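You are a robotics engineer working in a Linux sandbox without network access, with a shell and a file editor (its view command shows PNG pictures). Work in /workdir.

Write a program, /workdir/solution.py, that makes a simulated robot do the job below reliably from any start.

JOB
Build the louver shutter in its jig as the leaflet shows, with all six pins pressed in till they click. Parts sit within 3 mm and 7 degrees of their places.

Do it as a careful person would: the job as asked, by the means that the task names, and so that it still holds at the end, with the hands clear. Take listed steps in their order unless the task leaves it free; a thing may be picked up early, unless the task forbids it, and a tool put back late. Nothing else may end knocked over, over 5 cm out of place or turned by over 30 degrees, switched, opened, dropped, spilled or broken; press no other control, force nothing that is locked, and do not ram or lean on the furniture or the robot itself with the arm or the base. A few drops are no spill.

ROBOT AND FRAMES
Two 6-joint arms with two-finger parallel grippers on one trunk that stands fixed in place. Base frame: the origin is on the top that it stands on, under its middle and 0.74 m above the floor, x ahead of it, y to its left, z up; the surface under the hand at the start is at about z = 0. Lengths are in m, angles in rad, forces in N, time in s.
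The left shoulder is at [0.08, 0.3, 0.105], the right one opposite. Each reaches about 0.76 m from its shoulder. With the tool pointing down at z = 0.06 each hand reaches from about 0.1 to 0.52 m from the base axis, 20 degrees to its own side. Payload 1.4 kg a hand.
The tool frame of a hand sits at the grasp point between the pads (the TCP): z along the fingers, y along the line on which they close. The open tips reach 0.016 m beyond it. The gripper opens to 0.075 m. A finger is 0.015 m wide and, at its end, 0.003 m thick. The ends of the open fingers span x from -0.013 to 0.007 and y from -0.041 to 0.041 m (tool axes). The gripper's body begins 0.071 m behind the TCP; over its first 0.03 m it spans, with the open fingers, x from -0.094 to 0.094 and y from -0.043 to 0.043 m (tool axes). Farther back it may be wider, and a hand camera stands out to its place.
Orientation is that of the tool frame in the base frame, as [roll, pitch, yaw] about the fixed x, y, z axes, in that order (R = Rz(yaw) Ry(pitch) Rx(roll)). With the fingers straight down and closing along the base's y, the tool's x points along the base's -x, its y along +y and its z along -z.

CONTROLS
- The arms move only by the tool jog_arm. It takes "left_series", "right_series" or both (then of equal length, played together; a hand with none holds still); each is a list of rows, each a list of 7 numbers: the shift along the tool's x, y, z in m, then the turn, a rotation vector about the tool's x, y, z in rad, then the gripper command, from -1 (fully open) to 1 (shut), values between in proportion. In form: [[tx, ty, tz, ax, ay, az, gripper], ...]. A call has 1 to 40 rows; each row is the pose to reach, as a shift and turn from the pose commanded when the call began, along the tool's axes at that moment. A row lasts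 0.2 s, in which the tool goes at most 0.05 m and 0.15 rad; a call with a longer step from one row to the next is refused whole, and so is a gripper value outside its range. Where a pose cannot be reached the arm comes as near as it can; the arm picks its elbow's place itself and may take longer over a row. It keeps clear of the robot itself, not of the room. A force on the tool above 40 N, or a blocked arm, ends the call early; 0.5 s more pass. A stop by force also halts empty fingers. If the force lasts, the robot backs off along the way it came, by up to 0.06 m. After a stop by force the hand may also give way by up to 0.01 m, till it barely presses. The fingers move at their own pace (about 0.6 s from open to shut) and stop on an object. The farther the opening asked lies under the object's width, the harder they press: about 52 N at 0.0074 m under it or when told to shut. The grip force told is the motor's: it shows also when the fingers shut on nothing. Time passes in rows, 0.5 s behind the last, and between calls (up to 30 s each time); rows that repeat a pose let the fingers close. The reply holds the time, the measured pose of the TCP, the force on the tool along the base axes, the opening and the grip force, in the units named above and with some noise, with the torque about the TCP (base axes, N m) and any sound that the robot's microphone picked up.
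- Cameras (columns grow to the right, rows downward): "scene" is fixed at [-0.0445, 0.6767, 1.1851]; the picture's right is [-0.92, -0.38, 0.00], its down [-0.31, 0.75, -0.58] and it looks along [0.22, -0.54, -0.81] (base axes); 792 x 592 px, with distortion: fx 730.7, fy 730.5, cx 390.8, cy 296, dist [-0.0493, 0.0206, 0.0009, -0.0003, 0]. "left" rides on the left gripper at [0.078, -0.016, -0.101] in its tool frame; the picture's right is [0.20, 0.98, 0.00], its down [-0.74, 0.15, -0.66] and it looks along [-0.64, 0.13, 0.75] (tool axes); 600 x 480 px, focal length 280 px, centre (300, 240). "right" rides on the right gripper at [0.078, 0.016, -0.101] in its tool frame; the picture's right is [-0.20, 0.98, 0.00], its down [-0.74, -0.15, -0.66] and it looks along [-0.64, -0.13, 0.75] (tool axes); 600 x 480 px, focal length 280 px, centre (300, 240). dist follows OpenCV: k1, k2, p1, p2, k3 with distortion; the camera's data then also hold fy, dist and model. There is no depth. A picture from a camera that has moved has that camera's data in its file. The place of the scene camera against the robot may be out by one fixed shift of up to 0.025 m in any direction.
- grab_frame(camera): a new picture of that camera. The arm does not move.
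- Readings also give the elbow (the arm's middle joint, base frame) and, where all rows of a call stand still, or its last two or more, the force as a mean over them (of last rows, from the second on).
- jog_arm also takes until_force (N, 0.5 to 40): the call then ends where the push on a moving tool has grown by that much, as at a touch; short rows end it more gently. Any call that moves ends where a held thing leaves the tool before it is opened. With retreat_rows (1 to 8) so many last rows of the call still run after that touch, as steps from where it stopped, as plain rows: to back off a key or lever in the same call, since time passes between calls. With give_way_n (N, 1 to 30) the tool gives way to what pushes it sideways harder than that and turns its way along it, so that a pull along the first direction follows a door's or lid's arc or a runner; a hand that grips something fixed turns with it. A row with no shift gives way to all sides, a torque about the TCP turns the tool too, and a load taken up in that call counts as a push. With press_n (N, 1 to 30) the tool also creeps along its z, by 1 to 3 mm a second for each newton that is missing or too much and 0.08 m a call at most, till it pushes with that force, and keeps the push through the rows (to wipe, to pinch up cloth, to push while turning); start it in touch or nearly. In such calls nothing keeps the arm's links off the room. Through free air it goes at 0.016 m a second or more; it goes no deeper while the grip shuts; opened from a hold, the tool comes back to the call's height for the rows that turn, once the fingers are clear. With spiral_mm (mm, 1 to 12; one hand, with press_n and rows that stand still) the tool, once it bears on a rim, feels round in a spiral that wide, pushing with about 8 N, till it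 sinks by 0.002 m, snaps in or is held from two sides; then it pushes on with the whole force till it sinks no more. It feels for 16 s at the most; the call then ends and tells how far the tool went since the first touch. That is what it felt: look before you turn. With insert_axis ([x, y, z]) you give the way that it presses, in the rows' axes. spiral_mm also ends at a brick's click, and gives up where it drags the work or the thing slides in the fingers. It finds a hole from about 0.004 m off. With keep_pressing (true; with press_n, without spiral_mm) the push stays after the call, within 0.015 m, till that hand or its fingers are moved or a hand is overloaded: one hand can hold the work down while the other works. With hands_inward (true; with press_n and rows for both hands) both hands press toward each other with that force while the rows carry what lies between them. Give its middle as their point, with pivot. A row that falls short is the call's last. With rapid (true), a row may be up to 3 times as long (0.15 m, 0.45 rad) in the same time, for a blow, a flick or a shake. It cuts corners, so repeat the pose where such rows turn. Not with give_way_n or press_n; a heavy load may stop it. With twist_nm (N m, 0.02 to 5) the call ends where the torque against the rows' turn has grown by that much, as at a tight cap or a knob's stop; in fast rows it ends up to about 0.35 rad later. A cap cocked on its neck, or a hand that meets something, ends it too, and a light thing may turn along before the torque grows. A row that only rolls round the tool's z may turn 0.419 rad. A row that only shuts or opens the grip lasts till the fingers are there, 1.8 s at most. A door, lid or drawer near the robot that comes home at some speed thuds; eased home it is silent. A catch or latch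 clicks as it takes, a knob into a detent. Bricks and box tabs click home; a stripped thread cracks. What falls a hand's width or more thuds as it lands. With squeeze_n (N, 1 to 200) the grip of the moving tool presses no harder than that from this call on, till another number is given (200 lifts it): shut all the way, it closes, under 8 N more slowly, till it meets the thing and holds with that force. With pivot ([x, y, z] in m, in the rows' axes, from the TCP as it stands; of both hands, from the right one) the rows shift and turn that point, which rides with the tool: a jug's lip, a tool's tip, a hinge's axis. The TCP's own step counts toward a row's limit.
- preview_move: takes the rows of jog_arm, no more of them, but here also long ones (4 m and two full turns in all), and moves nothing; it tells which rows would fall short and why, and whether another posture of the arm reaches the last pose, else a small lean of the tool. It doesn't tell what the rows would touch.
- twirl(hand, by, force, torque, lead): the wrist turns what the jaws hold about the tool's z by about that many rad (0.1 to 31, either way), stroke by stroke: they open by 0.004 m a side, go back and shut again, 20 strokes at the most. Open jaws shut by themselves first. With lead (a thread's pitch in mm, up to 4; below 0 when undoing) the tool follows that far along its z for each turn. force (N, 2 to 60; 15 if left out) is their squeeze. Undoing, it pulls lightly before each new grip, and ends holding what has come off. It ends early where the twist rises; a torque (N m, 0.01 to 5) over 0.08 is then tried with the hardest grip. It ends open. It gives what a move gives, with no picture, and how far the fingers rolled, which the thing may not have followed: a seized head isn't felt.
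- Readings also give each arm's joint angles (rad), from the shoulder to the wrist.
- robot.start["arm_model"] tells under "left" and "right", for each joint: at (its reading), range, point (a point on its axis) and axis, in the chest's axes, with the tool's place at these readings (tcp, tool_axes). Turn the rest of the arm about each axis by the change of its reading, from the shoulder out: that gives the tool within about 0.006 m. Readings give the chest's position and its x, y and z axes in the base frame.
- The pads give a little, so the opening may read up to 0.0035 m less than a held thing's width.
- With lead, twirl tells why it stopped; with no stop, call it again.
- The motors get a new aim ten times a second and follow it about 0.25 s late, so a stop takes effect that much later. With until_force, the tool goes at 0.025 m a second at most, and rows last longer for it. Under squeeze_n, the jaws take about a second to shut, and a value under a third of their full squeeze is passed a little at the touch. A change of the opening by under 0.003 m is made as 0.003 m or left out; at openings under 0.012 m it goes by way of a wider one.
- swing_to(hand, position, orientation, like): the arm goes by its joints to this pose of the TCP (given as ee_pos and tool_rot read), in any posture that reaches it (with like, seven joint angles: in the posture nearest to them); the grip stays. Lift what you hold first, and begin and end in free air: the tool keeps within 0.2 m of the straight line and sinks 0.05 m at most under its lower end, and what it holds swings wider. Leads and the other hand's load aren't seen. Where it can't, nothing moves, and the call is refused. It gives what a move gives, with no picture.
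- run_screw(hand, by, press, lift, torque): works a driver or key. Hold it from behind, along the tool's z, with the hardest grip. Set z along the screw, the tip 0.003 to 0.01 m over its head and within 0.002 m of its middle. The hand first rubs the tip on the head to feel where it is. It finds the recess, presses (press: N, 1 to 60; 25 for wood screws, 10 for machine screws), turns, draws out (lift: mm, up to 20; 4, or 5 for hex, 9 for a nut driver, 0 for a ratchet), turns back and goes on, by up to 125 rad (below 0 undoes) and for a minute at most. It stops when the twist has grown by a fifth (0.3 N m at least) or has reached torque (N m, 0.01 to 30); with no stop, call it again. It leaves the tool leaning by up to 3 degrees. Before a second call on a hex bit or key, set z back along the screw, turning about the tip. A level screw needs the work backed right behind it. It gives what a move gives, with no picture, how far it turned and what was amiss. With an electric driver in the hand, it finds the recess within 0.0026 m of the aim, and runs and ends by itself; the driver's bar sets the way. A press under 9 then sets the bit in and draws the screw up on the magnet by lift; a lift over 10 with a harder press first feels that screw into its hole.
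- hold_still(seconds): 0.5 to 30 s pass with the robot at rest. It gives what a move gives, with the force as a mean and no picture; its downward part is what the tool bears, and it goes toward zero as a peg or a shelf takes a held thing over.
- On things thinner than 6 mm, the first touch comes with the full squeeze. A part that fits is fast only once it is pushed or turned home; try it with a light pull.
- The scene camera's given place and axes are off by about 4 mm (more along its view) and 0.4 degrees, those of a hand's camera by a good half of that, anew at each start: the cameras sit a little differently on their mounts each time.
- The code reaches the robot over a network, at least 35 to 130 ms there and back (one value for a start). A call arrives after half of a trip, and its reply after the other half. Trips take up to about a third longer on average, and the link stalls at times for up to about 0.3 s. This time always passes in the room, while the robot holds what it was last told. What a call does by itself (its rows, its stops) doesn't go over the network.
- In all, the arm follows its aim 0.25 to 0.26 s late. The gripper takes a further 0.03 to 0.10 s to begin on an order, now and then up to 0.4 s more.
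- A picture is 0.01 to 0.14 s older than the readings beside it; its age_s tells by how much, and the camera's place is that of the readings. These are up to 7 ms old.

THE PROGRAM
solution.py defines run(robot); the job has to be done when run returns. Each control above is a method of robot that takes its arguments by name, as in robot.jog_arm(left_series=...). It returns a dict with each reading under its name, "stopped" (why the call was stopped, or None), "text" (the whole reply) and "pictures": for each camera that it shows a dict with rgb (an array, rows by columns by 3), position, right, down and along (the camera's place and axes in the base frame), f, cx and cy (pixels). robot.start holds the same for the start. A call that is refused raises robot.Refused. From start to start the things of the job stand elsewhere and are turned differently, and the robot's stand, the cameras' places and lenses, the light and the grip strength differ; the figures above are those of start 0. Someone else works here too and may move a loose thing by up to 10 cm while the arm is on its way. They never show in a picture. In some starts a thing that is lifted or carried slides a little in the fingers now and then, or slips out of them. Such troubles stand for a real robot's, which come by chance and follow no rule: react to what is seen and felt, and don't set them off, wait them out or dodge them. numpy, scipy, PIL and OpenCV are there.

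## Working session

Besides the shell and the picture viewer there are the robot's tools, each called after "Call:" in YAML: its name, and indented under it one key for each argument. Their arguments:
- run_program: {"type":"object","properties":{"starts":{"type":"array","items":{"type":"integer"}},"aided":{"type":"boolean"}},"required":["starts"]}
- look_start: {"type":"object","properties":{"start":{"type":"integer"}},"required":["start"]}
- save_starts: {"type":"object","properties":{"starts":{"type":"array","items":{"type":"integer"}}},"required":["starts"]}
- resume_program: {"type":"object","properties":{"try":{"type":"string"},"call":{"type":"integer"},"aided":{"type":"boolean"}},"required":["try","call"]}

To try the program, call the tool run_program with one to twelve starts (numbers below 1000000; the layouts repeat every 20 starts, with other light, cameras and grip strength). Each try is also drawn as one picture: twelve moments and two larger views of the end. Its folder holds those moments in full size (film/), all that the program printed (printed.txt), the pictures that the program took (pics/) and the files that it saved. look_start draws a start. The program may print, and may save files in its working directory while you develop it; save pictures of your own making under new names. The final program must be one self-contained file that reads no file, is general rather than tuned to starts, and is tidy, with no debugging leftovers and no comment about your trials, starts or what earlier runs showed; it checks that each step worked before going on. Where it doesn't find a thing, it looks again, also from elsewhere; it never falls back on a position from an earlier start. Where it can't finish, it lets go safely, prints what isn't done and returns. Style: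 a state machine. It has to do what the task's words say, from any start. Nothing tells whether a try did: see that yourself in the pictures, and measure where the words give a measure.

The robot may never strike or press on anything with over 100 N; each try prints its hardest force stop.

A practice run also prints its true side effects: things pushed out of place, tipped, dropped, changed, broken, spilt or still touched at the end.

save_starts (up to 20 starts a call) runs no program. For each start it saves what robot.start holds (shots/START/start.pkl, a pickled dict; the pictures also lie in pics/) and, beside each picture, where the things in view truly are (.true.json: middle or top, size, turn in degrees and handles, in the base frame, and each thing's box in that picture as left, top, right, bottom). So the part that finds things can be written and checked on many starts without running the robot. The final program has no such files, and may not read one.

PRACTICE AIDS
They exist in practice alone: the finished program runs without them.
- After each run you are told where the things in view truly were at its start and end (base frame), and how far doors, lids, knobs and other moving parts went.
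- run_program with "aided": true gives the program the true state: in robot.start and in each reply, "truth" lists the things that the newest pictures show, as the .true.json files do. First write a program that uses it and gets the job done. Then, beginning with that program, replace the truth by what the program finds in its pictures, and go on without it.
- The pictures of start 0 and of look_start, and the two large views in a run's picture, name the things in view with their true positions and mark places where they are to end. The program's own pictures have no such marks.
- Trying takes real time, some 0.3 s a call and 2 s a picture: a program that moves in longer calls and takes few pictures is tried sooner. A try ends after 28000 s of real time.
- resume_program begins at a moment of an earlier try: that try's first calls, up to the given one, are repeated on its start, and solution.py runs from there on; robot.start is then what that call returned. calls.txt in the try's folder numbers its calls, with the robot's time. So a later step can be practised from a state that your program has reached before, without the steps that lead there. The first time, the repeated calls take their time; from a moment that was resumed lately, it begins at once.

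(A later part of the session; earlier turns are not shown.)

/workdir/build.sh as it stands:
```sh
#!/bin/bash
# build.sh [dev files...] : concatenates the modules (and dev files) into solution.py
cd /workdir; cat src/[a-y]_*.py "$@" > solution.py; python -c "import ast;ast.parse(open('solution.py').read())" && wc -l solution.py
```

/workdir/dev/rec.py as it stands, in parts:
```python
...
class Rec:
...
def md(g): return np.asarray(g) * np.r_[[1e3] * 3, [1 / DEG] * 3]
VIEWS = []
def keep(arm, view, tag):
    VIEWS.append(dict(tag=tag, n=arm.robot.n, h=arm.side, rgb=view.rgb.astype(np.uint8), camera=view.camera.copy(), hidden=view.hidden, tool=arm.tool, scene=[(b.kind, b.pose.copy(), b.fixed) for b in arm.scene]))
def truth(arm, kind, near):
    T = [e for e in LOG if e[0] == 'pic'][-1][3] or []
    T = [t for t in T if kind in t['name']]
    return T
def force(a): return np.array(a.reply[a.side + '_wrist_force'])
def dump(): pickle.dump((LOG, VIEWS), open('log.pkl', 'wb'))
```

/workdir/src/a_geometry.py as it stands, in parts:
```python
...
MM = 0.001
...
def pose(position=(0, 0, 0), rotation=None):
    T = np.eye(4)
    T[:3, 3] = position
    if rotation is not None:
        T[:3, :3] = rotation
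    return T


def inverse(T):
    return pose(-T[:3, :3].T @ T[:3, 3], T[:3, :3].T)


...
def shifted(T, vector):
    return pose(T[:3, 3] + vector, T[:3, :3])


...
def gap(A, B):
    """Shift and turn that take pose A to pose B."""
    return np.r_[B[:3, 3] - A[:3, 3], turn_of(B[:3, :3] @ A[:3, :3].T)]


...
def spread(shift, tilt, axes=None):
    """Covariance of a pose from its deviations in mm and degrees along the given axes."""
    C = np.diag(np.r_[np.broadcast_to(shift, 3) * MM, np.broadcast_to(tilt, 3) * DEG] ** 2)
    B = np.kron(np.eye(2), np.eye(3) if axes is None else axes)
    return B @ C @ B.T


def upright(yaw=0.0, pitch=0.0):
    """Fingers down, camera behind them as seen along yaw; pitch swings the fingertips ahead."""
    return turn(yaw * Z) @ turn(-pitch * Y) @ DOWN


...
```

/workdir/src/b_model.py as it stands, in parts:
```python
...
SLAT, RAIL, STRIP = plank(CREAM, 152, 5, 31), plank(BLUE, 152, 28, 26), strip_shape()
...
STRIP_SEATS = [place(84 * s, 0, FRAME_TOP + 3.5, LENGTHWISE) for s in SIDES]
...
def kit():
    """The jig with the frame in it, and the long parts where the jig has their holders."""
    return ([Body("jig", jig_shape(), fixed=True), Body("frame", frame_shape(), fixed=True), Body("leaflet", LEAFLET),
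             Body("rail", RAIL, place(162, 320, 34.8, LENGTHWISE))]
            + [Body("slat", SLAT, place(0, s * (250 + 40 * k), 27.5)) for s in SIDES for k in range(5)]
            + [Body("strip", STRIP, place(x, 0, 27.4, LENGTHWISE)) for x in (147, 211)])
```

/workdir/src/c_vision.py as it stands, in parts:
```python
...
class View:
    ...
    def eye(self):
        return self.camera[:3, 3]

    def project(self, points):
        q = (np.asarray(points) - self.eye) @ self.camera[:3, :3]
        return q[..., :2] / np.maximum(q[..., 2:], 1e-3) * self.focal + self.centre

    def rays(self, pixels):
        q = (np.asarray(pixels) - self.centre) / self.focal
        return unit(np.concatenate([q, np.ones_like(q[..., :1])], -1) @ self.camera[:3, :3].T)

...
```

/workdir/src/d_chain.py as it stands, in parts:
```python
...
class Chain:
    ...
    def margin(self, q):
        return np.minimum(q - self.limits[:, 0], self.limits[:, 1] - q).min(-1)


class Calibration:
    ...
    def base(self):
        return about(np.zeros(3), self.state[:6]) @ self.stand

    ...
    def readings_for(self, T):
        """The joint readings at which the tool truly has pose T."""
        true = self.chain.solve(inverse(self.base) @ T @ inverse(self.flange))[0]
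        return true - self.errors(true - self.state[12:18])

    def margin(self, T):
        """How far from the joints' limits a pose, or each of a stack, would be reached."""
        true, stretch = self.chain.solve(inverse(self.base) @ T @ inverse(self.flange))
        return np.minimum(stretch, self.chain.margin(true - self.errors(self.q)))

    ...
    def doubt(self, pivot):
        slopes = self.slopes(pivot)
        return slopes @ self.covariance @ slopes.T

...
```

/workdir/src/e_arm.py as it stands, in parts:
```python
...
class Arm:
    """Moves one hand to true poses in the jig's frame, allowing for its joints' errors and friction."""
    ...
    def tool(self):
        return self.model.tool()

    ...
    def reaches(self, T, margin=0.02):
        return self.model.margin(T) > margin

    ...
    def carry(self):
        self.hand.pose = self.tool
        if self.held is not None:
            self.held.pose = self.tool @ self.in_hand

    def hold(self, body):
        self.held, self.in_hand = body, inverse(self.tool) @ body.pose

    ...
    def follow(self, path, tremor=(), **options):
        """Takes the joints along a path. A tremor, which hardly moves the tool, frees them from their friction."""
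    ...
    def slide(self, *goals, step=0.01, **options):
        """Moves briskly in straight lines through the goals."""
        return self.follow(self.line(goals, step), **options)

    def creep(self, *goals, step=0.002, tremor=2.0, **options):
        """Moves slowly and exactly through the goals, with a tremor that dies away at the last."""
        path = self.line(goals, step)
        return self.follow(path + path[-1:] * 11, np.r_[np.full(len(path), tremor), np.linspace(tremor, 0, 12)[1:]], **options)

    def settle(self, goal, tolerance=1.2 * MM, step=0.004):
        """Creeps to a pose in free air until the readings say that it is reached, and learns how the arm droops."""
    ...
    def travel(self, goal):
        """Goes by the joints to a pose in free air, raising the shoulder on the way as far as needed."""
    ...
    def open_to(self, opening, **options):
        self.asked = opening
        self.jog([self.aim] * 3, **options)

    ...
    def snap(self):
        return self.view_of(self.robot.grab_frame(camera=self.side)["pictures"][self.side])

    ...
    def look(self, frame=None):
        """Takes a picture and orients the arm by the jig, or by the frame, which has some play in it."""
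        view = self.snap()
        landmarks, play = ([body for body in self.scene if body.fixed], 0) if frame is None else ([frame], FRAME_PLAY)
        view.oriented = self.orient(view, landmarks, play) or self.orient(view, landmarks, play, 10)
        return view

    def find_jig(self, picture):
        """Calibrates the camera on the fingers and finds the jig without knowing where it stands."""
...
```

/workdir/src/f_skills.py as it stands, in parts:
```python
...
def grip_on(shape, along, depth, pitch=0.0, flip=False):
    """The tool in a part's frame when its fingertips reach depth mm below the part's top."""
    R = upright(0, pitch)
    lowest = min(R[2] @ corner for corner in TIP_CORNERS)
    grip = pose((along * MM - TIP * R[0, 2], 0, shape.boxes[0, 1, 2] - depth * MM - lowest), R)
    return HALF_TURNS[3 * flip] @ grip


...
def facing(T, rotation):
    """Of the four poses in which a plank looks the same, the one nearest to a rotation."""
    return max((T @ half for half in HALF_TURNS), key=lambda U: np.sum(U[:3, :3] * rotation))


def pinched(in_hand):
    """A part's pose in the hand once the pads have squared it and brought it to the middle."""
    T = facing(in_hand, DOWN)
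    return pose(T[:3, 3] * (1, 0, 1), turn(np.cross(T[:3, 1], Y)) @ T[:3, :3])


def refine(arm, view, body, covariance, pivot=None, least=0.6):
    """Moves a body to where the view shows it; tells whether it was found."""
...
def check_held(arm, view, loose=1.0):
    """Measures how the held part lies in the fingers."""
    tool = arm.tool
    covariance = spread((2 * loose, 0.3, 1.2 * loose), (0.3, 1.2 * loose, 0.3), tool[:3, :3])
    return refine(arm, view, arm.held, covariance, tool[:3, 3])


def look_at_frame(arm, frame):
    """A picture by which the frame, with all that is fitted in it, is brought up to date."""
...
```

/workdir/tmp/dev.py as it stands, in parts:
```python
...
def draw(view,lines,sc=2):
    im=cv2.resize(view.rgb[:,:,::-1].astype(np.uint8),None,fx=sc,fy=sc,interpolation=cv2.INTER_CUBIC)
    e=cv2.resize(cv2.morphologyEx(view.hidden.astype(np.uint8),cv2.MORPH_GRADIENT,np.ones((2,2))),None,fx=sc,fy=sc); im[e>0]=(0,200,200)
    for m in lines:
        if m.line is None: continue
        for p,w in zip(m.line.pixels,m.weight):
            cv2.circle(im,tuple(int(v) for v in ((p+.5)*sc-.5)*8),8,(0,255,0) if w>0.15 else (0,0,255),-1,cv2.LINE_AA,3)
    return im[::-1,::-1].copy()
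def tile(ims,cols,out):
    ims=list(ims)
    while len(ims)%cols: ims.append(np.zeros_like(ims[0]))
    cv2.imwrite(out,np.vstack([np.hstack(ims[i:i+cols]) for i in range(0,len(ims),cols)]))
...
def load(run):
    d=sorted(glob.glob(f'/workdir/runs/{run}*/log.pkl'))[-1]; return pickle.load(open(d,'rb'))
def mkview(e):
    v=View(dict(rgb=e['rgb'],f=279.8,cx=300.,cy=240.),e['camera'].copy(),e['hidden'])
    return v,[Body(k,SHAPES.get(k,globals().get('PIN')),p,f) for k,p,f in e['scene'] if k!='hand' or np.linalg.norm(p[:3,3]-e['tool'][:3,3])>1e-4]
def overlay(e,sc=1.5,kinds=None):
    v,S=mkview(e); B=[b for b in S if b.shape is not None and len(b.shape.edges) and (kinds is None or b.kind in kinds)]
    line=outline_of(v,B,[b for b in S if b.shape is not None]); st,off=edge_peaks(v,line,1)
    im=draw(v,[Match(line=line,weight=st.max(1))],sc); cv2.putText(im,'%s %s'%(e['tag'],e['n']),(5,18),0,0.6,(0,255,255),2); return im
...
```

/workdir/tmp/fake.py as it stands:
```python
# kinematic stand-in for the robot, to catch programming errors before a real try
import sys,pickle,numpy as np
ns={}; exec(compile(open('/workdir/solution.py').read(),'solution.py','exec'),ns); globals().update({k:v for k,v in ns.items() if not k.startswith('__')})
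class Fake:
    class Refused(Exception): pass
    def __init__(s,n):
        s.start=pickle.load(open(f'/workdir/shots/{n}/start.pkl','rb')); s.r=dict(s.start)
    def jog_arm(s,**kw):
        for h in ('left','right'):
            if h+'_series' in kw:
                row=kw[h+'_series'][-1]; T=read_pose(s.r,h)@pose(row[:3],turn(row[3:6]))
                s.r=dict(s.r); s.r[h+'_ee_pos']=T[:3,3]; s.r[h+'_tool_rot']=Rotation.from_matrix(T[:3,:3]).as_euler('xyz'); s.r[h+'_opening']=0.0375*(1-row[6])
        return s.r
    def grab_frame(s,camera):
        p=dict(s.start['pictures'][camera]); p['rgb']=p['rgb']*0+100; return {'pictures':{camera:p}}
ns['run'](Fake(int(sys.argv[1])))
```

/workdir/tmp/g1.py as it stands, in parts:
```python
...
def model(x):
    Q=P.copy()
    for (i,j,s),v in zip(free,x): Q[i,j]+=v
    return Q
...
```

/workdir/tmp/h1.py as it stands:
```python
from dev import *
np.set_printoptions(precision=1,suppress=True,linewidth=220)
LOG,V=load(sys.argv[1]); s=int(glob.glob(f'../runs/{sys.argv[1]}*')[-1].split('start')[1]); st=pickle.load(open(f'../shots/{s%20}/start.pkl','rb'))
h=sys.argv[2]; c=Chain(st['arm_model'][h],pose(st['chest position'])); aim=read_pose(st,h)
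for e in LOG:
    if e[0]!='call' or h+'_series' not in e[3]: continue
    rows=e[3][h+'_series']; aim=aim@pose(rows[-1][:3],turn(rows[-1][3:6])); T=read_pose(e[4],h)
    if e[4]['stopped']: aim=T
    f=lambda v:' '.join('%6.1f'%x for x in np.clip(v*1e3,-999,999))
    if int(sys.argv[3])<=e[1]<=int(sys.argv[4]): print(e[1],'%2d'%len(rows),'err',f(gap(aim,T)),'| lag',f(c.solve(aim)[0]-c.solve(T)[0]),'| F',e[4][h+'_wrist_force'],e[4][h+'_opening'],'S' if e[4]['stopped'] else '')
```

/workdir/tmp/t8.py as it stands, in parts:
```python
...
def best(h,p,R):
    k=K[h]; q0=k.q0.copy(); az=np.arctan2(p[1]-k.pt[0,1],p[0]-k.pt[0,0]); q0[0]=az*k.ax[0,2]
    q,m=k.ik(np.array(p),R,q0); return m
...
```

```bash
cd /workdir; cat > dev/t_strip.py <<'EOF'

def do_strip(arms, scene, strip, seat):
    frame = scene[1]; best = []
    for a in arms.values():
        for flip, along, pitch in product((0, 1), (0, -20, -40), np.arange(0, 0.55, 0.1)):
            G = grip_on(STRIP, along, 6, pitch, flip)
            m = a.model.margin(np.array([shifted(P @ G, dz * Z) for P in (strip.pose, seat) for dz in (0, 0.04)])).min()
            best.append((min(m, 0.2) * 5 + along / 100 - pitch, a, G, (a.side, flip, along, pitch, m)))
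    _, a, G, info = max(best, key=lambda b: b[0]); print('strip', info)
    b = [x for x in arms.values() if x is not a][0]; s = 1 if b.side == 'left' else -1
    if abs(b.tool[1, 3]) < 0.3: b.travel(pose([-0.04, 0.42 * s, 0.14], upright(0.5 * s)))
    a.asked = 0.046
    a.travel(shifted(strip.pose @ G, 0.025 * Z)); v = a.look(); old = strip.pose
    print(' found', refine(a, v, strip, spread((2, 1, 0.3), (0.3, 0.1, 0.3), strip.pose[:3, :3])), md(gap(old, strip.pose))); keep(a, v, 'hover')
    a.settle(strip.pose @ G); v = a.look(); old = strip.pose
    print(' found', refine(a, v, strip, spread((1, 0.5, 0.3), (0.3, 0.1, 0.2), strip.pose[:3, :3])), md(gap(old, strip.pose))); keep(a, v, 'at')
    a.open_to(0); print(' grip', a.opening, md(gap(a.tool, strip.pose @ G))); a.hold(strip); a.in_hand = pinched(a.in_hand); a.carry()
    a.slide(shifted(a.tool, 0.035 * Z), step=0.005); v = a.look(); old = a.in_hand; print(' held', check_held(a, v), md(gap(old, a.in_hand))); keep(a, v, 'held')
    seat = facing(seat, strip.pose[:3, :3]); out = np.sign(seat[0, 3]) * X
    def goal(dx, dz): return frame.pose @ shifted(seat, (dx * out + dz * Z) * MM) @ inverse(a.in_hand)
    def off(): return md(gap(frame.pose @ seat, strip.pose))
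    a.travel(goal(3, 25)); v = look_at_frame(a, frame); old = a.in_hand; print(' held', check_held(a, v, 0.5), md(gap(old, a.in_hand)), 'frame', md(gap(np.eye(4), frame.pose))[[0, 1, 5]]); keep(a, v, 'held2')
    a.settle(goal(3, 9)); v = look_at_frame(a, frame); old = a.in_hand; print(' held', check_held(a, v, 0.3), md(gap(old, a.in_hand)), off()); keep(a, v, 'over')
    a.creep(goal(3, 1), goal(-1.5, 0.5), goal(-1.5, -1), step=0.001, strained=True); print(' down', off(), force(a)); keep(a, a.snap(), 'down')
    a.held = None; a.open_to(0.04); a.slide(shifted(a.tool, 0.03 * Z), step=0.005); v = look_at_frame(a, frame)
    print(' end', refine(a, v, strip, spread((1.5, 1.5, 0.3), (0.3, 0.1, 0.3))), off()); keep(a, v, 'end'); strip.fitted = True

def run(robot):
    robot = Rec(robot); scene = kit(); arms = {h: Arm(robot, h, scene) for h in ('left', 'right')}
    try:
        for h, a in arms.items(): a.find_jig(robot.start['pictures'][h])
        do_strip(arms, scene, scene[14], STRIP_SEATS[0]); do_strip(arms, scene, scene[15], STRIP_SEATS[1])
        arms['left'].travel(pose([-0.04, 0.42, 0.14], upright(0.5)))
        a = arms['right']; a.asked = 0.04
        for x, y, yaw, z in ((0.02, -0.3, 0, 0.13), (0.16, -0.33, 0, 0.13), (0.0, -0.42, -0.5, 0.13), (0.15, -0.42, -0.4, 0.1)):
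            T = pose([x, y, z], upright(yaw, 0.1))
            if a.reaches(T): a.travel(T); keep(a, a.look(), 'survey')
        y0 = -a.model.base[1, 3]; y0 = min((-0.055, -0.005, 0.045, 0.095), key=lambda y: abs(y - y0))
        for t in truth(a, 'pin', None):
            p = np.array(t['centre']) - (0.284, y0, 0); print(t)
            for yaw in (-0.9, 0, 0.9):
                T = pose(p + (0, 0, 0.04), upright(yaw, 0.2))
                if a.reaches(T): a.travel(T); keep(a, a.look(), 'close'); VIEWS[-1]['pin'] = p
    finally:
        dump()
EOF
./build.sh dev/rec.py dev/t_strip.py; cd tmp; OMP_NUM_THREADS=1 python fake.py 6 | tail -4
```

```text
1039 solution.py
 held False [0. 0. 0. 0. 0. 0.] frame [0. 0. 0.]
 held False [0. 0. 0. 0. 0. 0.] [ 3.    0.    9.01 -0.   -0.    0.  ]
 down [-1.5   0.   -0.99 -0.   -0.    0.  ] [-0.5  0.8 -0.6]
 end False [-1.5   0.   -0.99 -0.   -0.    0.  ]
```

Call:
run_program:
  starts: [0,1]
  aided: true

```text
start 0: the program ran to its end; ended at 110 s after 60 calls; force stops 0; side effects: none; picture: runs/014_start0/film.png
truly, at the start (base frame, m): louver slat middle [0.284, 0.195, 0.028], turned -90.0 degrees; louver slat middle [0.284, 0.235, 0.028], turned -90.0 degrees; louver slat middle [0.284, 0.275, 0.028], turned -90.0 degrees; louver slat middle [0.284, 0.315, 0.028], turned -90.0 degrees; louver slat middle [0.284, 0.355, 0.028], turned -90.0 degrees; louver slat middle [0.284, -0.305, 0.028], turned -90.0 degrees; louver slat middle [0.284, -0.345, 0.028], turned -90.0 degrees; louver slat middle [0.284, -0.385, 0.028], turned -90.0 degrees; louver slat middle [0.284, -0.425, 0.028], turned -90.0 degrees; louver slat middle [0.284, -0.465, 0.028], turned -90.0 degrees; middle rail middle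 [0.446, 0.265, 0.035], turned 0.0 degrees; cover strip middle [0.431, -0.055, 0.028], turned -90.0 degrees; cover strip middle [0.495, -0.055, 0.028], turned -90.0 degrees; strip pin middle [0.298, -0.28, 0.02], turned -4.0 degrees; strip pin middle [0.368, -0.274, 0.02], turned 157.0 degrees; strip pin middle [0.228, -0.536, 0.007], turned -112.0 degrees
truly, at the end (base frame, m): louver slat middle [0.284, 0.195, 0.028], turned -90.0 degrees; louver slat middle [0.284, 0.235, 0.028], turned -90.0 degrees; louver slat middle [0.284, 0.275, 0.028], turned -90.0 degrees; louver slat middle [0.284, 0.315, 0.028], turned -90.0 degrees; louver slat middle [0.284, 0.355, 0.028], turned -90.0 degrees; louver slat middle [0.284, -0.305, 0.028], turned -90.0 degrees; louver slat middle [0.284, -0.345, 0.028], turned -90.0 degrees; louver slat middle [0.284, -0.385, 0.028], turned -90.0 degrees; louver slat middle [0.284, -0.425, 0.028], turned -90.0 degrees; louver slat middle [0.284, -0.465, 0.028], turned -90.0 degrees; middle rail middle [0.446, 0.265, 0.035], turned 0.0 degrees; cover strip middle [0.2, -0.056, 0.045], turned -90.0 degrees; cover strip middle [0.369, -0.054, 0.045], turned -90.0 degrees; strip pin middle [0.299, -0.278, 0.02], turned 76.0 degrees; strip pin middle [0.368, -0.273, 0.02], turned 76.0 degrees; strip pin middle [0.228, -0.536, 0.007], turned -112.0 degrees
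strip ('right', 0, 0, np.float64(0.2), np.float64(0.24060186053595123))
 found True [ 0.27 -0.46  0.01  0.03 -0.01  0.04]
 found True [ 0.38 -0.16  0.14 -0.01 -0.04 -0.05]
 grip 0.0311 [ 0.03 -0.13  0.68  0.04 -0.09 -0.22]
 held True [-0.45  0.03  0.12  0.04  0.11  0.26]
 held True [ 0.06  0.   -0.07  0.02  0.06  0.04] frame [ 0.19 -0.59 -0.03]
 held True [ 0.08  0.02 -0.09  0.01  0.05 -0.01] [-3.71  0.45  8.96 -0.06  0.09  0.03]
 down [ 0.72  0.07 -0.37  0.2   0.04 -0.05] [1.  1.2 3.5]
 end True [ 0.31 -0.95 -0.09  0.02  0.04  0.04]
strip ('right', 0, 0, np.float64(0.4), np.float64(0.25414883589716175))
 found True [ 0.71 -1.01 -0.11  0.01  0.02 -0.04]
 found True [-0.03  0.29  0.26 -0.   -0.05 -0.03]
 grip 0.0311 [ 0.02  0.97 -0.3   0.02 -0.05  0.03]
 held True [-0.48 -0.01  0.01 -0.   -0.01 -0.01]
 held True [ 0.04  0.03 -0.06 -0.01  0.04 -0.01] frame [ 0.23 -0.41 -0.11]
 held True [-0.    0.06 -0.15  0.01  0.01 -0.03] [ 2.04 -1.12  8.45 -0.14  0.12  0.03]
 down [ 0.11  0.65  0.16  0.16 -0.27  0.11] [4.5 2.1 2.3]
 end True [ 0.81  0.51  0.25  0.1  -0.27 -0.01]
{'name': 'strip pin', 'centre': [0.299, -0.278, 0.02], 'size': [0.015, 0.015, 0.026], 'yaw': 76.0, 'tilt': 90, 'foot_top_z': [0.011, 0.029]}
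{'name': 'strip pin', 'centre': [0.368, -0.273, 0.02], 'size': [0.015, 0.015, 0.026], 'yaw': 76.0, 'tilt': 90, 'foot_top_z': [0.011, 0.029]}
{'name': 'strip pin', 'centre': [0.228, -0.536, 0.007], 'size': [0.015, 0.015, 0.026], 'yaw': -112.0, 'tilt': 90, 'foot_top_z': [-0.001, 0.016]}

start 1: the program crashed; ended at 64 s after 24 calls; force stops 0; side effects: none; picture: runs/014_start1/film.png
truly, at the start (base frame, m): louver slat middle [0.284, 0.295, 0.028], turned -90.0 degrees; louver slat middle [0.284, 0.335, 0.028], turned -90.0 degrees; louver slat middle [0.284, 0.375, 0.028], turned -90.0 degrees; louver slat middle [0.284, 0.415, 0.028], turned -90.0 degrees; louver slat middle [0.284, 0.455, 0.028], turned -90.0 degrees; louver slat middle [0.284, -0.205, 0.028], turned -90.0 degrees; louver slat middle [0.284, -0.245, 0.028], turned -90.0 degrees; louver slat middle [0.284, -0.285, 0.028], turned -90.0 degrees; louver slat middle [0.284, -0.325, 0.028], turned -90.0 degrees; louver slat middle [0.284, -0.365, 0.028], turned -90.0 degrees; middle rail middle [0.446, 0.365, 0.035], turned 0.0 degrees; cover strip middle [0.431, 0.045, 0.028], turned -90.0 degrees; cover strip middle [0.495, 0.045, 0.028], turned -90.0 degrees; strip pin middle [0.319, -0.436, 0.007], turned -118.0 degrees; strip pin middle [0.497, -0.185, 0.02], turned 172.0 degrees; strip pin middle [0.516, -0.378, 0.02], turned -124.0 degrees
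truly, at the end (base frame, m): louver slat middle [0.284, 0.295, 0.028], turned -90.0 degrees; louver slat middle [0.284, 0.335, 0.028], turned -90.0 degrees; louver slat middle [0.284, 0.375, 0.028], turned -90.0 degrees; louver slat middle [0.284, 0.415, 0.028], turned -90.0 degrees; louver slat middle [0.284, 0.455, 0.028], turned -90.0 degrees; louver slat middle [0.284, -0.205, 0.028], turned -90.0 degrees; louver slat middle [0.284, -0.245, 0.028], turned -90.0 degrees; louver slat middle [0.284, -0.285, 0.028], turned -90.0 degrees; louver slat middle [0.284, -0.325, 0.028], turned -90.0 degrees; louver slat middle [0.284, -0.365, 0.028], turned -90.0 degrees; middle rail middle [0.446, 0.365, 0.035], turned 0.0 degrees; cover strip middle [0.431, 0.045, 0.028], turned -90.0 degrees; cover strip middle [0.495, 0.045, 0.028], turned -90.0 degrees; strip pin middle [0.319, -0.436, 0.007], turned -118.0 degrees; strip pin middle [0.496, -0.186, 0.02], turned -119.0 degrees; strip pin middle [0.514, -0.378, 0.02], turned -163.0 degrees
strip ('right', 0, 0, np.float64(0.2), np.float64(0.18693234713913043))
 found False [0. 0. 0. 0. 0. 0.]
 found False [0. 0. 0. 0. 0. 0.]
 grip 0.0 [ -1.97   3.86 -12.5    0.28   1.12   0.38]
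 held False [0. 0. 0. 0. 0. 0.]
 held False [0. 0. 0. 0. 0. 0.] frame [-0.02  1.18 -0.02]
 held False [0. 0. 0. 0. 0. 0.] [-2.64 -2.45  5.42 -0.4   0.24  0.09]
 down [ 1.3  -0.03 -2.62 -0.07  0.22 -0.11] [-0.2  1.1 -0.1]
 end True [-0.19 -2.92 -2.97 -0.61  0.23  0.  ]
strip ('left', 1, 0, np.float64(0.5), np.float64(0.17035866790194065))
Traceback (most recent call last):
  File "solution.py", line 1026, in run
    do_strip(arms, scene, scene[14], STRIP_SEATS[0]); do_strip(arms, scene, scene[15], STRIP_SEATS[1])
                                                      ~~~~~~~~^^^^^^^^^^^^^^^^^^^^^^^^^^^^^^^^^^^^^^^^
  File "solution.py", line 1007, in do_strip
    a.travel(shifted(strip.pose @ G, 0.025 * Z)); v = a.look(); old = strip.pose
    ~~~~~~~~^^^^^^^^^^^^^^^^^^^^^^^^^^^^^^^^^^^^
  File "solution.py", line 853, in travel
    raise Trouble("no free way")
<run_path>.Trouble: no free way
```

```bash
cd /workdir/tmp; export OMP_NUM_THREADS=1; python h1.py 014_start1 right 1 24; python - <<'EOF'
from dev import *
LOG,V=load('014_start1'); L2,V2=load('014_start0')
tile([overlay(e,0.9) for e in V[:3]+V2[:3]],3,'a.png')
for e in LOG[:10]:
    if e[0]=='call': print(e[1], list(e[3]), e[4]['text'][-300:].replace('\n',' | ') if e[1] in (4,5) else '')
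EOF
```

```text
2 23 err   -1.9   -1.0    1.4   -5.8   -3.7   -8.1 | lag   -3.9    9.0   -9.9    1.0   -7.8  -11.4 | F [-3.9, -3.9, -1.2] 0.0461 
4 18 err   -2.0   -3.4   14.8   -5.7   -6.6   -9.7 | lag   -1.1   21.9   21.1  -41.2   -9.8  -10.0 | F [-5.6, -1.9, 21.8] 0.0455 
5 15 err   -2.0   -3.3   15.7   -8.5  -12.8   -9.0 | lag   -4.0   24.3   20.7  -40.9  -16.5  -11.5 | F [-5.3, -2.3, 22.9] 0.0455 
6 15 err   -2.4   -3.2   16.6   -5.6  -12.9  -10.5 | lag   -3.8   28.5   16.8  -38.7  -14.8  -13.0 | F [-4.2, -0.6, 24.5] 0.0455 
7 15 err   -2.6   -3.2   17.0   -6.7  -11.2  -10.9 | lag   -3.9   27.1   21.0  -43.1  -14.3  -13.7 | F [-4.0, -0.7, 25.6] 0.0455 
9  3 err    2.7   -3.0   16.0   -1.1  -26.8  -10.1 | lag    1.4   25.9   19.3  -26.9  -21.5   -6.5 | F [-0.6, 0.7, 24.9] 0.0 
10  7 err    1.8    2.4    1.8    7.2   -8.5   -5.2 | lag   -1.1   -2.8   12.3    2.7   -2.2   -6.2 | F [-4.6, -3.7, -1.5] 0.0 
12 12 err   -0.2   -1.7    1.6   -4.9    3.3   10.6 | lag    1.2    1.5    4.6  -12.9    3.6   11.4 | F [1.0, 0.9, 0.6] 0.0 
14 34 err    0.2    0.3   -0.1   -0.2    0.7   -4.1 | lag    0.5   -1.6    1.9   -0.4    0.0   -3.6 | F [-0.8, 0.3, -0.5] 0.0 
15 13 err    0.6   -0.1    0.2    2.2   -1.0    0.5 | lag    1.6    1.7   -1.5    1.9    0.3    2.1 | F [0.0, -0.8, 0.1] 0.0 
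16 12 err    1.0    0.2    0.8    2.0   -1.3   -0.8 | lag    2.2    0.3    2.8   -0.9   -0.2    1.4 | F [0.1, -0.1, 0.2] 0.0 
17 12 err    0.2   -0.2   -0.1    1.8   -0.5    0.2 | lag    0.8    2.0   -3.2    2.9    0.4    0.9 | F [0.7, 0.8, -0.1] 0.0 
19 24 err    0.3    0.1   -0.2    1.1    1.3   -4.0 | lag    1.5   -0.4   -0.4    1.6    1.2   -2.8 | F [-0.2, 1.1, -0.1] 0.0 
21  3 err    0.4    0.1   -0.3    1.1    1.3   -4.0 | lag    1.7   -0.6   -0.5    1.9    1.3   -2.5 | F [-0.6, -0.5, 0.2] 0.04 
22  7 err    0.8    1.3   -2.0    3.3   -2.6   -2.1 | lag    0.2   -2.4   -4.7   11.4   -1.3   -1.7 | F [-0.1, -0.7, -1.6] 0.04 
24 26 err    1.9    0.3   -1.5    3.9   -3.2    7.4 | lag   -2.6   -4.6   -1.6    7.3    4.8    4.9 | F [2.2, -1.2, 0.8] 0.04 
1 ['left_series'] 
2 ['right_series'] 
4 ['right_series'] ght_grasp_force: 0.0 | right_joint angles: [0.84, 0.737, 0.0, 1.073, 1.223, 1.408, -0.75] | right_elbow: [0.1922, -0.1531, 0.301] | right joints allow a turn about the tool's z of: [2.967, -1.222] | chest position: [0.0001, -0.0, 0.1049] | chest axes: [[1.0, 0.0, 0.0003], [0.0, 1.0, 0.0], [-0.0003, 0.0, 1.0]]
5 ['right_series'] t_grasp_force: 0.0 | right_joint angles: [0.843, 0.737, 0.0, 1.073, 1.223, 1.412, -0.749] | right_elbow: [0.191, -0.1529, 0.3009] | right joints allow a turn about the tool's z of: [2.967, -1.222] | chest position: [0.0001, -0.0, 0.1049] | chest axes: [[1.0, 0.0, 0.0003], [0.0, 1.0, 0.0], [-0.0003, 0.0, 1.0]]
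6 ['right_series'] 
7 ['right_series'] 
9 ['right_series'] 
10 ['right_series'] 
```

View /workdir/tmp/a.png

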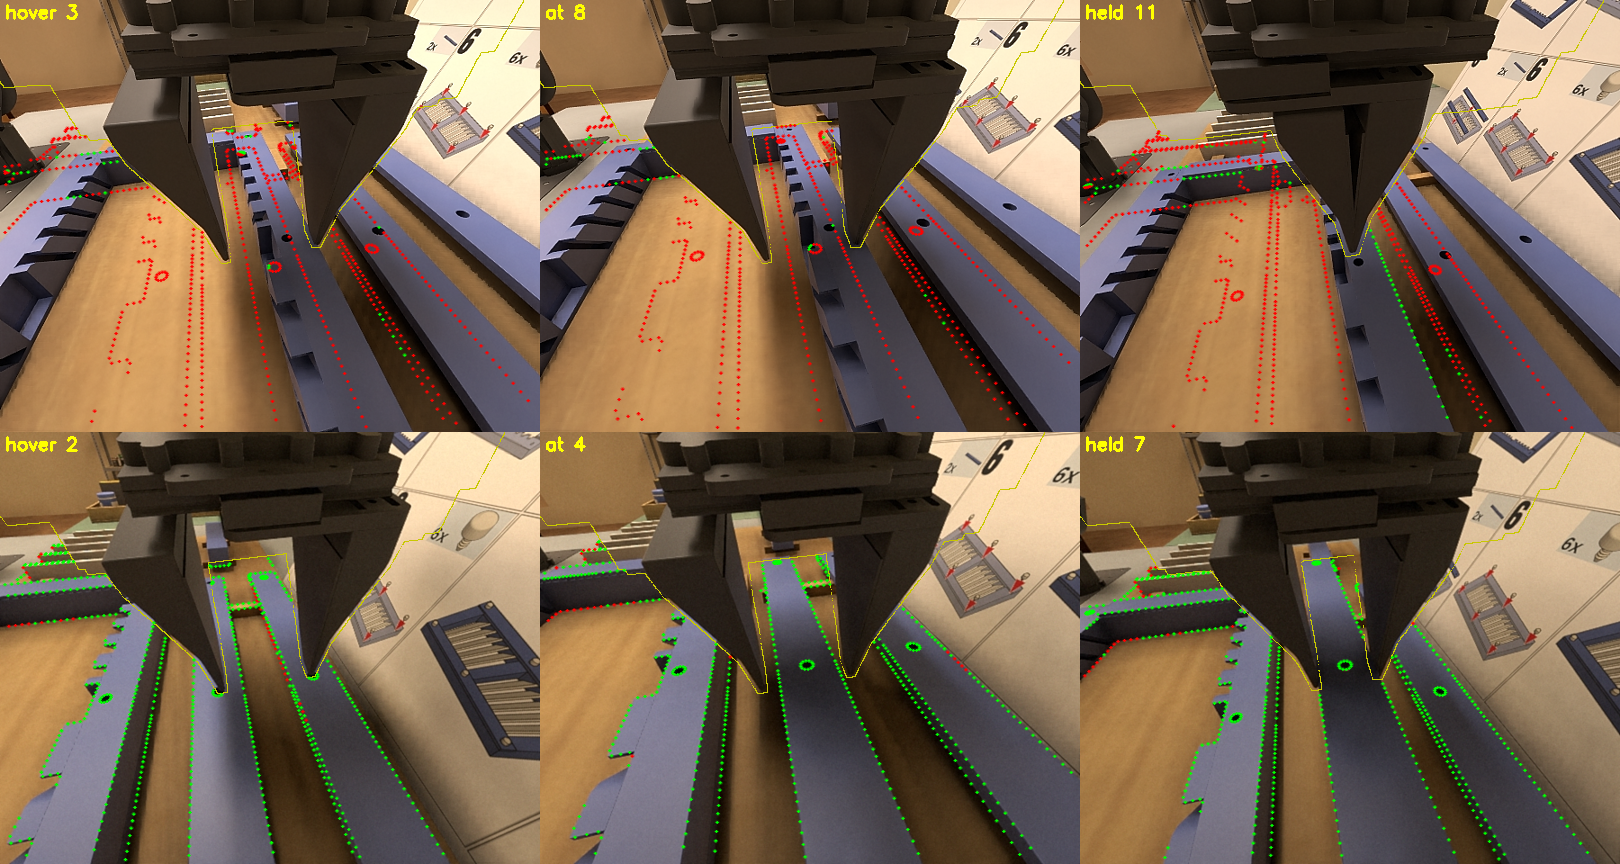

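```bash
cd /workdir/tmp; export OMP_NUM_THREADS=1; cat > k4.py <<'EOF'
from dev import *
np.set_printoptions(precision=1,suppress=True,linewidth=200)
Y0={0:-.055,8:-.055,12:-.055,16:-.055,17:-.055,7:-.005,6:.095}
class R: pass
for s in range(20):
    r=R(); r.start=pickle.load(open(f'../shots/{s}/start.pkl','rb')); S=kit(); A={h:Arm(r,h,S) for h in ('left','right')}; o=''
    for h,a in A.items():
        t=time.time(); ok=a.find_jig(r.start['pictures'][h]); W=pose([-0.284,-Y0.get(s,.045),0])
        e=md(gap(W,a.model.base)); et=md(gap(W@a.aim,a.tool))
        T=pose([0.147,0,0.07],upright(np.pi/2*(1 if h=='right' else -1),0.2)); a.model.follow(a.model.readings_for(T))
        o+=f' {h} {ok} base {e[[0,1,5]]} tool {et[:3]} doubt {md(np.sqrt(np.diag(a.model.doubt(T[:3,3]))))[:3]}'
    print(s,o)
EOF
python k4.py
```

```text
0  left True base [-13.8  34.4  -4.9] tool [ 0.9 -0.5  0.3] doubt [10.   2.4  3.8] right True base [-20.3 -14.1   3.2] tool [ 2.2  5.5 -1.3] doubt [12.3  5.   4.7]
1  left True base [-9.  -4.4  0.3] tool [ 0.4 -0.2  0.1] doubt [8.5 2.2 2.6] right True base [16.3 26.7 -3.4] tool [ 1.1  0.3 -0.2] doubt [10.3  2.4  3.6]
2  left True base [-2.9 -2.   0.3] tool [ 0.8 -0.5  0.5] doubt [8.6 2.2 2.6] right True base [34.2 31.4 -5.3] tool [1.7 2.5 0.8] doubt [10.3  2.4  3.6]
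3  left True base [ 26.5 -44.9   5.9] tool [ 1.2 -0.7  0.2] doubt [8.6 2.3 2.5] right True base [ -7.1 -12.6   1.1] tool [0.7 0.6 0.3] doubt [9.9 2.4 3.8]
4  left True base [ 0.   4.3 -0.7] tool [ 0.3 -0.4  0.8] doubt [8.7 2.2 2.6] right True base [-50.5 -83.1  10.6] tool [ 1.  -0.1 -0. ] doubt [9.2 2.4 3.8]
5  left True base [10.9 -8.1  1.1] tool [ 0.5 -0.4  0.7] doubt [8.6 2.2 2.6] right True base [24.5 40.9 -5.5] tool [0.7 0.2 0.1] doubt [10.2  2.4  3.6]
6  left True base [  6.5 -15.4   1.8] tool [ 0.8 -0.6  0.9] doubt [7.5 2.1 2. ] right True base [21.8 15.5 -2.4] tool [1.1 0.2 0.1] doubt [10.6  2.6  4.2]
7  left True base [-18.5  17.4  -1.5] tool [ 1.2 -0.3  0.4] doubt [9.4 2.2 3.5] right True base [22.8 14.8 -1.1] tool [0.1 1.2 0. ] doubt [9.6 2.3 2.9]
8  left True base [ 12.2 -23.3   3. ] tool [ 0.6 -1.   0.8] doubt [10.3  2.4  3.8] right True base [-22.  -29.7   3.6] tool [ 0.6 -0.1  0.5] doubt [8.4 2.1 2.7]
9  left True base [-6.6 -0.4  0.1] tool [ 0.4 -1.1  0.5] doubt [8.5 2.1 2.6] right True base [-34.4 -58.9   7.9] tool [0.6 0.1 0. ] doubt [9.6 2.4 3.8]
10  left True base [ 51.8 -46.    7.1] tool [ 0.6 -0.7  0.6] doubt [8.8 2.3 2.4] right True base [37.7 35.1 -5.9] tool [1.2 1.3 0. ] doubt [10.3  2.4  3.6]
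11  left True base [-0.2 -7.9  1.7] tool [ 1.1 -0.8  0.3] doubt [8.5 2.2 2.7] right True base [-15.9 -15.2   2.6] tool [ 1.6  0.4 -0.1] doubt [9.9 2.4 3.7]
12  left True base [-17.   18.6  -2.3] tool [ 0.7 -1.3  0.3] doubt [9.8 2.4 3.8] right True base [ -1.5 -12.3   2.4] tool [ 0.9 -0.9 -0.4] doubt [8.6 2.2 2.4]
13  left True base [  5.7 -15.    2.2] tool [ 0.9 -0.5  0.4] doubt [8.6 2.2 2.6] right True base [ 6.6 -0.1 -0.1] tool [ 0.8  0.  -0.2] doubt [10.2  2.4  3.7]
14  left True base [ 1.1 -0.9 -0.7] tool [ 0.8 -0.6  0.3] doubt [8.7 2.2 2.5] right True base [-35.7 -60.2   7.5] tool [ 1.3  0.1 -0. ] doubt [9.5 2.4 3.8]
15  left True base [13.4 -9.3  0.9] tool [ 0.2 -1.1  0.5] doubt [8.7 2.2 2.5] right True base [ 1.3 -7.9  0.9] tool [ 1.2 -0.2 -0.2] doubt [10.1  2.3  3.7]
16  left True base [-32.5  44.7  -6.3] tool [ 1.1 -0.2  0.6] doubt [9.7 2.5 3.8] right True base [31.5 14.6 -4. ] tool [-0.  -3.9 -2. ] doubt [12.2  5.1  4.4]
17  left True base [ 15.1 -14.7   2. ] tool [ 0.8 -1.6  0.4] doubt [10.4  2.4  3.8] right True base [-7.7 -2.6  0.3] tool [0.5 0.7 0.3] doubt [8.4 2.2 2.5]
18  left True base [-0.8 12.4 -1.8] tool [ 0.8 -1.3  0.5] doubt [8.6 2.1 2.6] right True base [ -7.9 -15.2   1.6] tool [0.9 0.5 0.1] doubt [9.9 2.3 3.8]
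19  left True base [-26.2  44.1  -6.2] tool [ 0.5 -0.1  0.3] doubt [8.7 2.1 2.7] right True base [-14.6 -18.1   2.4] tool [0.9 0.3 0.2] doubt [9.9 2.4 3.7]
```

```bash
cd /workdir/tmp; export OMP_NUM_THREADS=1; cat > k5.py <<'EOF'
from dev import *
LOG,V=load('014_start0'); print([(i,e['tag']) for i,e in enumerate(V)])
sift=cv2.SIFT_create(); P=[]
F=[(mkview(e)[0],*sift.detectAndCompute(cv2.cvtColor(e['rgb'],cv2.COLOR_RGB2GRAY),(~e['hidden']).astype(np.uint8))) for e in V]
for i in range(len(F)):
  for j in range(i):
    a,ka,da=F[i]; b,kb,db=F[j]
    if not 0.03<np.linalg.norm(a.eye-b.eye)<0.2 or da is None or db is None: continue
    for m,n in cv2.BFMatcher().knnMatch(da,db,k=2):
        if m.distance<0.7*n.distance:
            r,s=a.rays(ka[m.queryIdx].pt),b.rays(kb[m.trainIdx].pt); t=np.linalg.lstsq(np.c_[r,-s],b.eye-a.eye,rcond=None)[0]; p,q=a.eye+t[0]*r,b.eye+t[1]*s
            if np.linalg.norm(p-q)<0.001 and t.min()>0 and r@s<0.99 and 0.23<p[0]<0.45 and p[2]>0.03: P.append(p)
P=np.array(P); k=np.ones(len(P),bool)
for _ in range(6):
    c=np.linalg.lstsq(np.c_[np.ones(k.sum()),P[k,1:]],P[k,0],rcond=None)[0]; r=P[:,0]-np.c_[np.ones(len(P)),P[:,1:]]@c; k=np.abs(r)<max(2*np.std(r[k]),0.002)
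print(len(P),k.sum(),c,P[k].min(0),P[k].max(0))
ims=[]
for e in V:
    if e['tag']=='close':
        v,_=mkview(e); u=v.project(e['pin']).astype(int); im=draw(v,[],1)[::-1,::-1]; ims.append(cv2.resize(im[u[1]-40:u[1]+40,u[0]-40:u[0]+40],None,fx=5,fy=5,interpolation=cv2.INTER_CUBIC)[::-1,::-1])
tile(ims,4,'a.png')
EOF
python k5.py
```

```text
[(0, 'hover'), (1, 'at'), (2, 'held'), (3, 'held2'), (4, 'over'), (5, 'down'), (6, 'end'), (7, 'hover'), (8, 'at'), (9, 'held'), (10, 'held2'), (11, 'over'), (12, 'down'), (13, 'end'), (14, 'survey'), (15, 'survey'), (16, 'survey'), (17, 'survey'), (18, 'close'), (19, 'close'), (20, 'close'), (21, 'close'), (22, 'close'), (23, 'close'), (24, 'close'), (25, 'close'), (26, 'close')]
308 283 [ 0.242 -0.007  0.595] [ 0.263 -0.108  0.035] [0.309 0.198 0.111]
```

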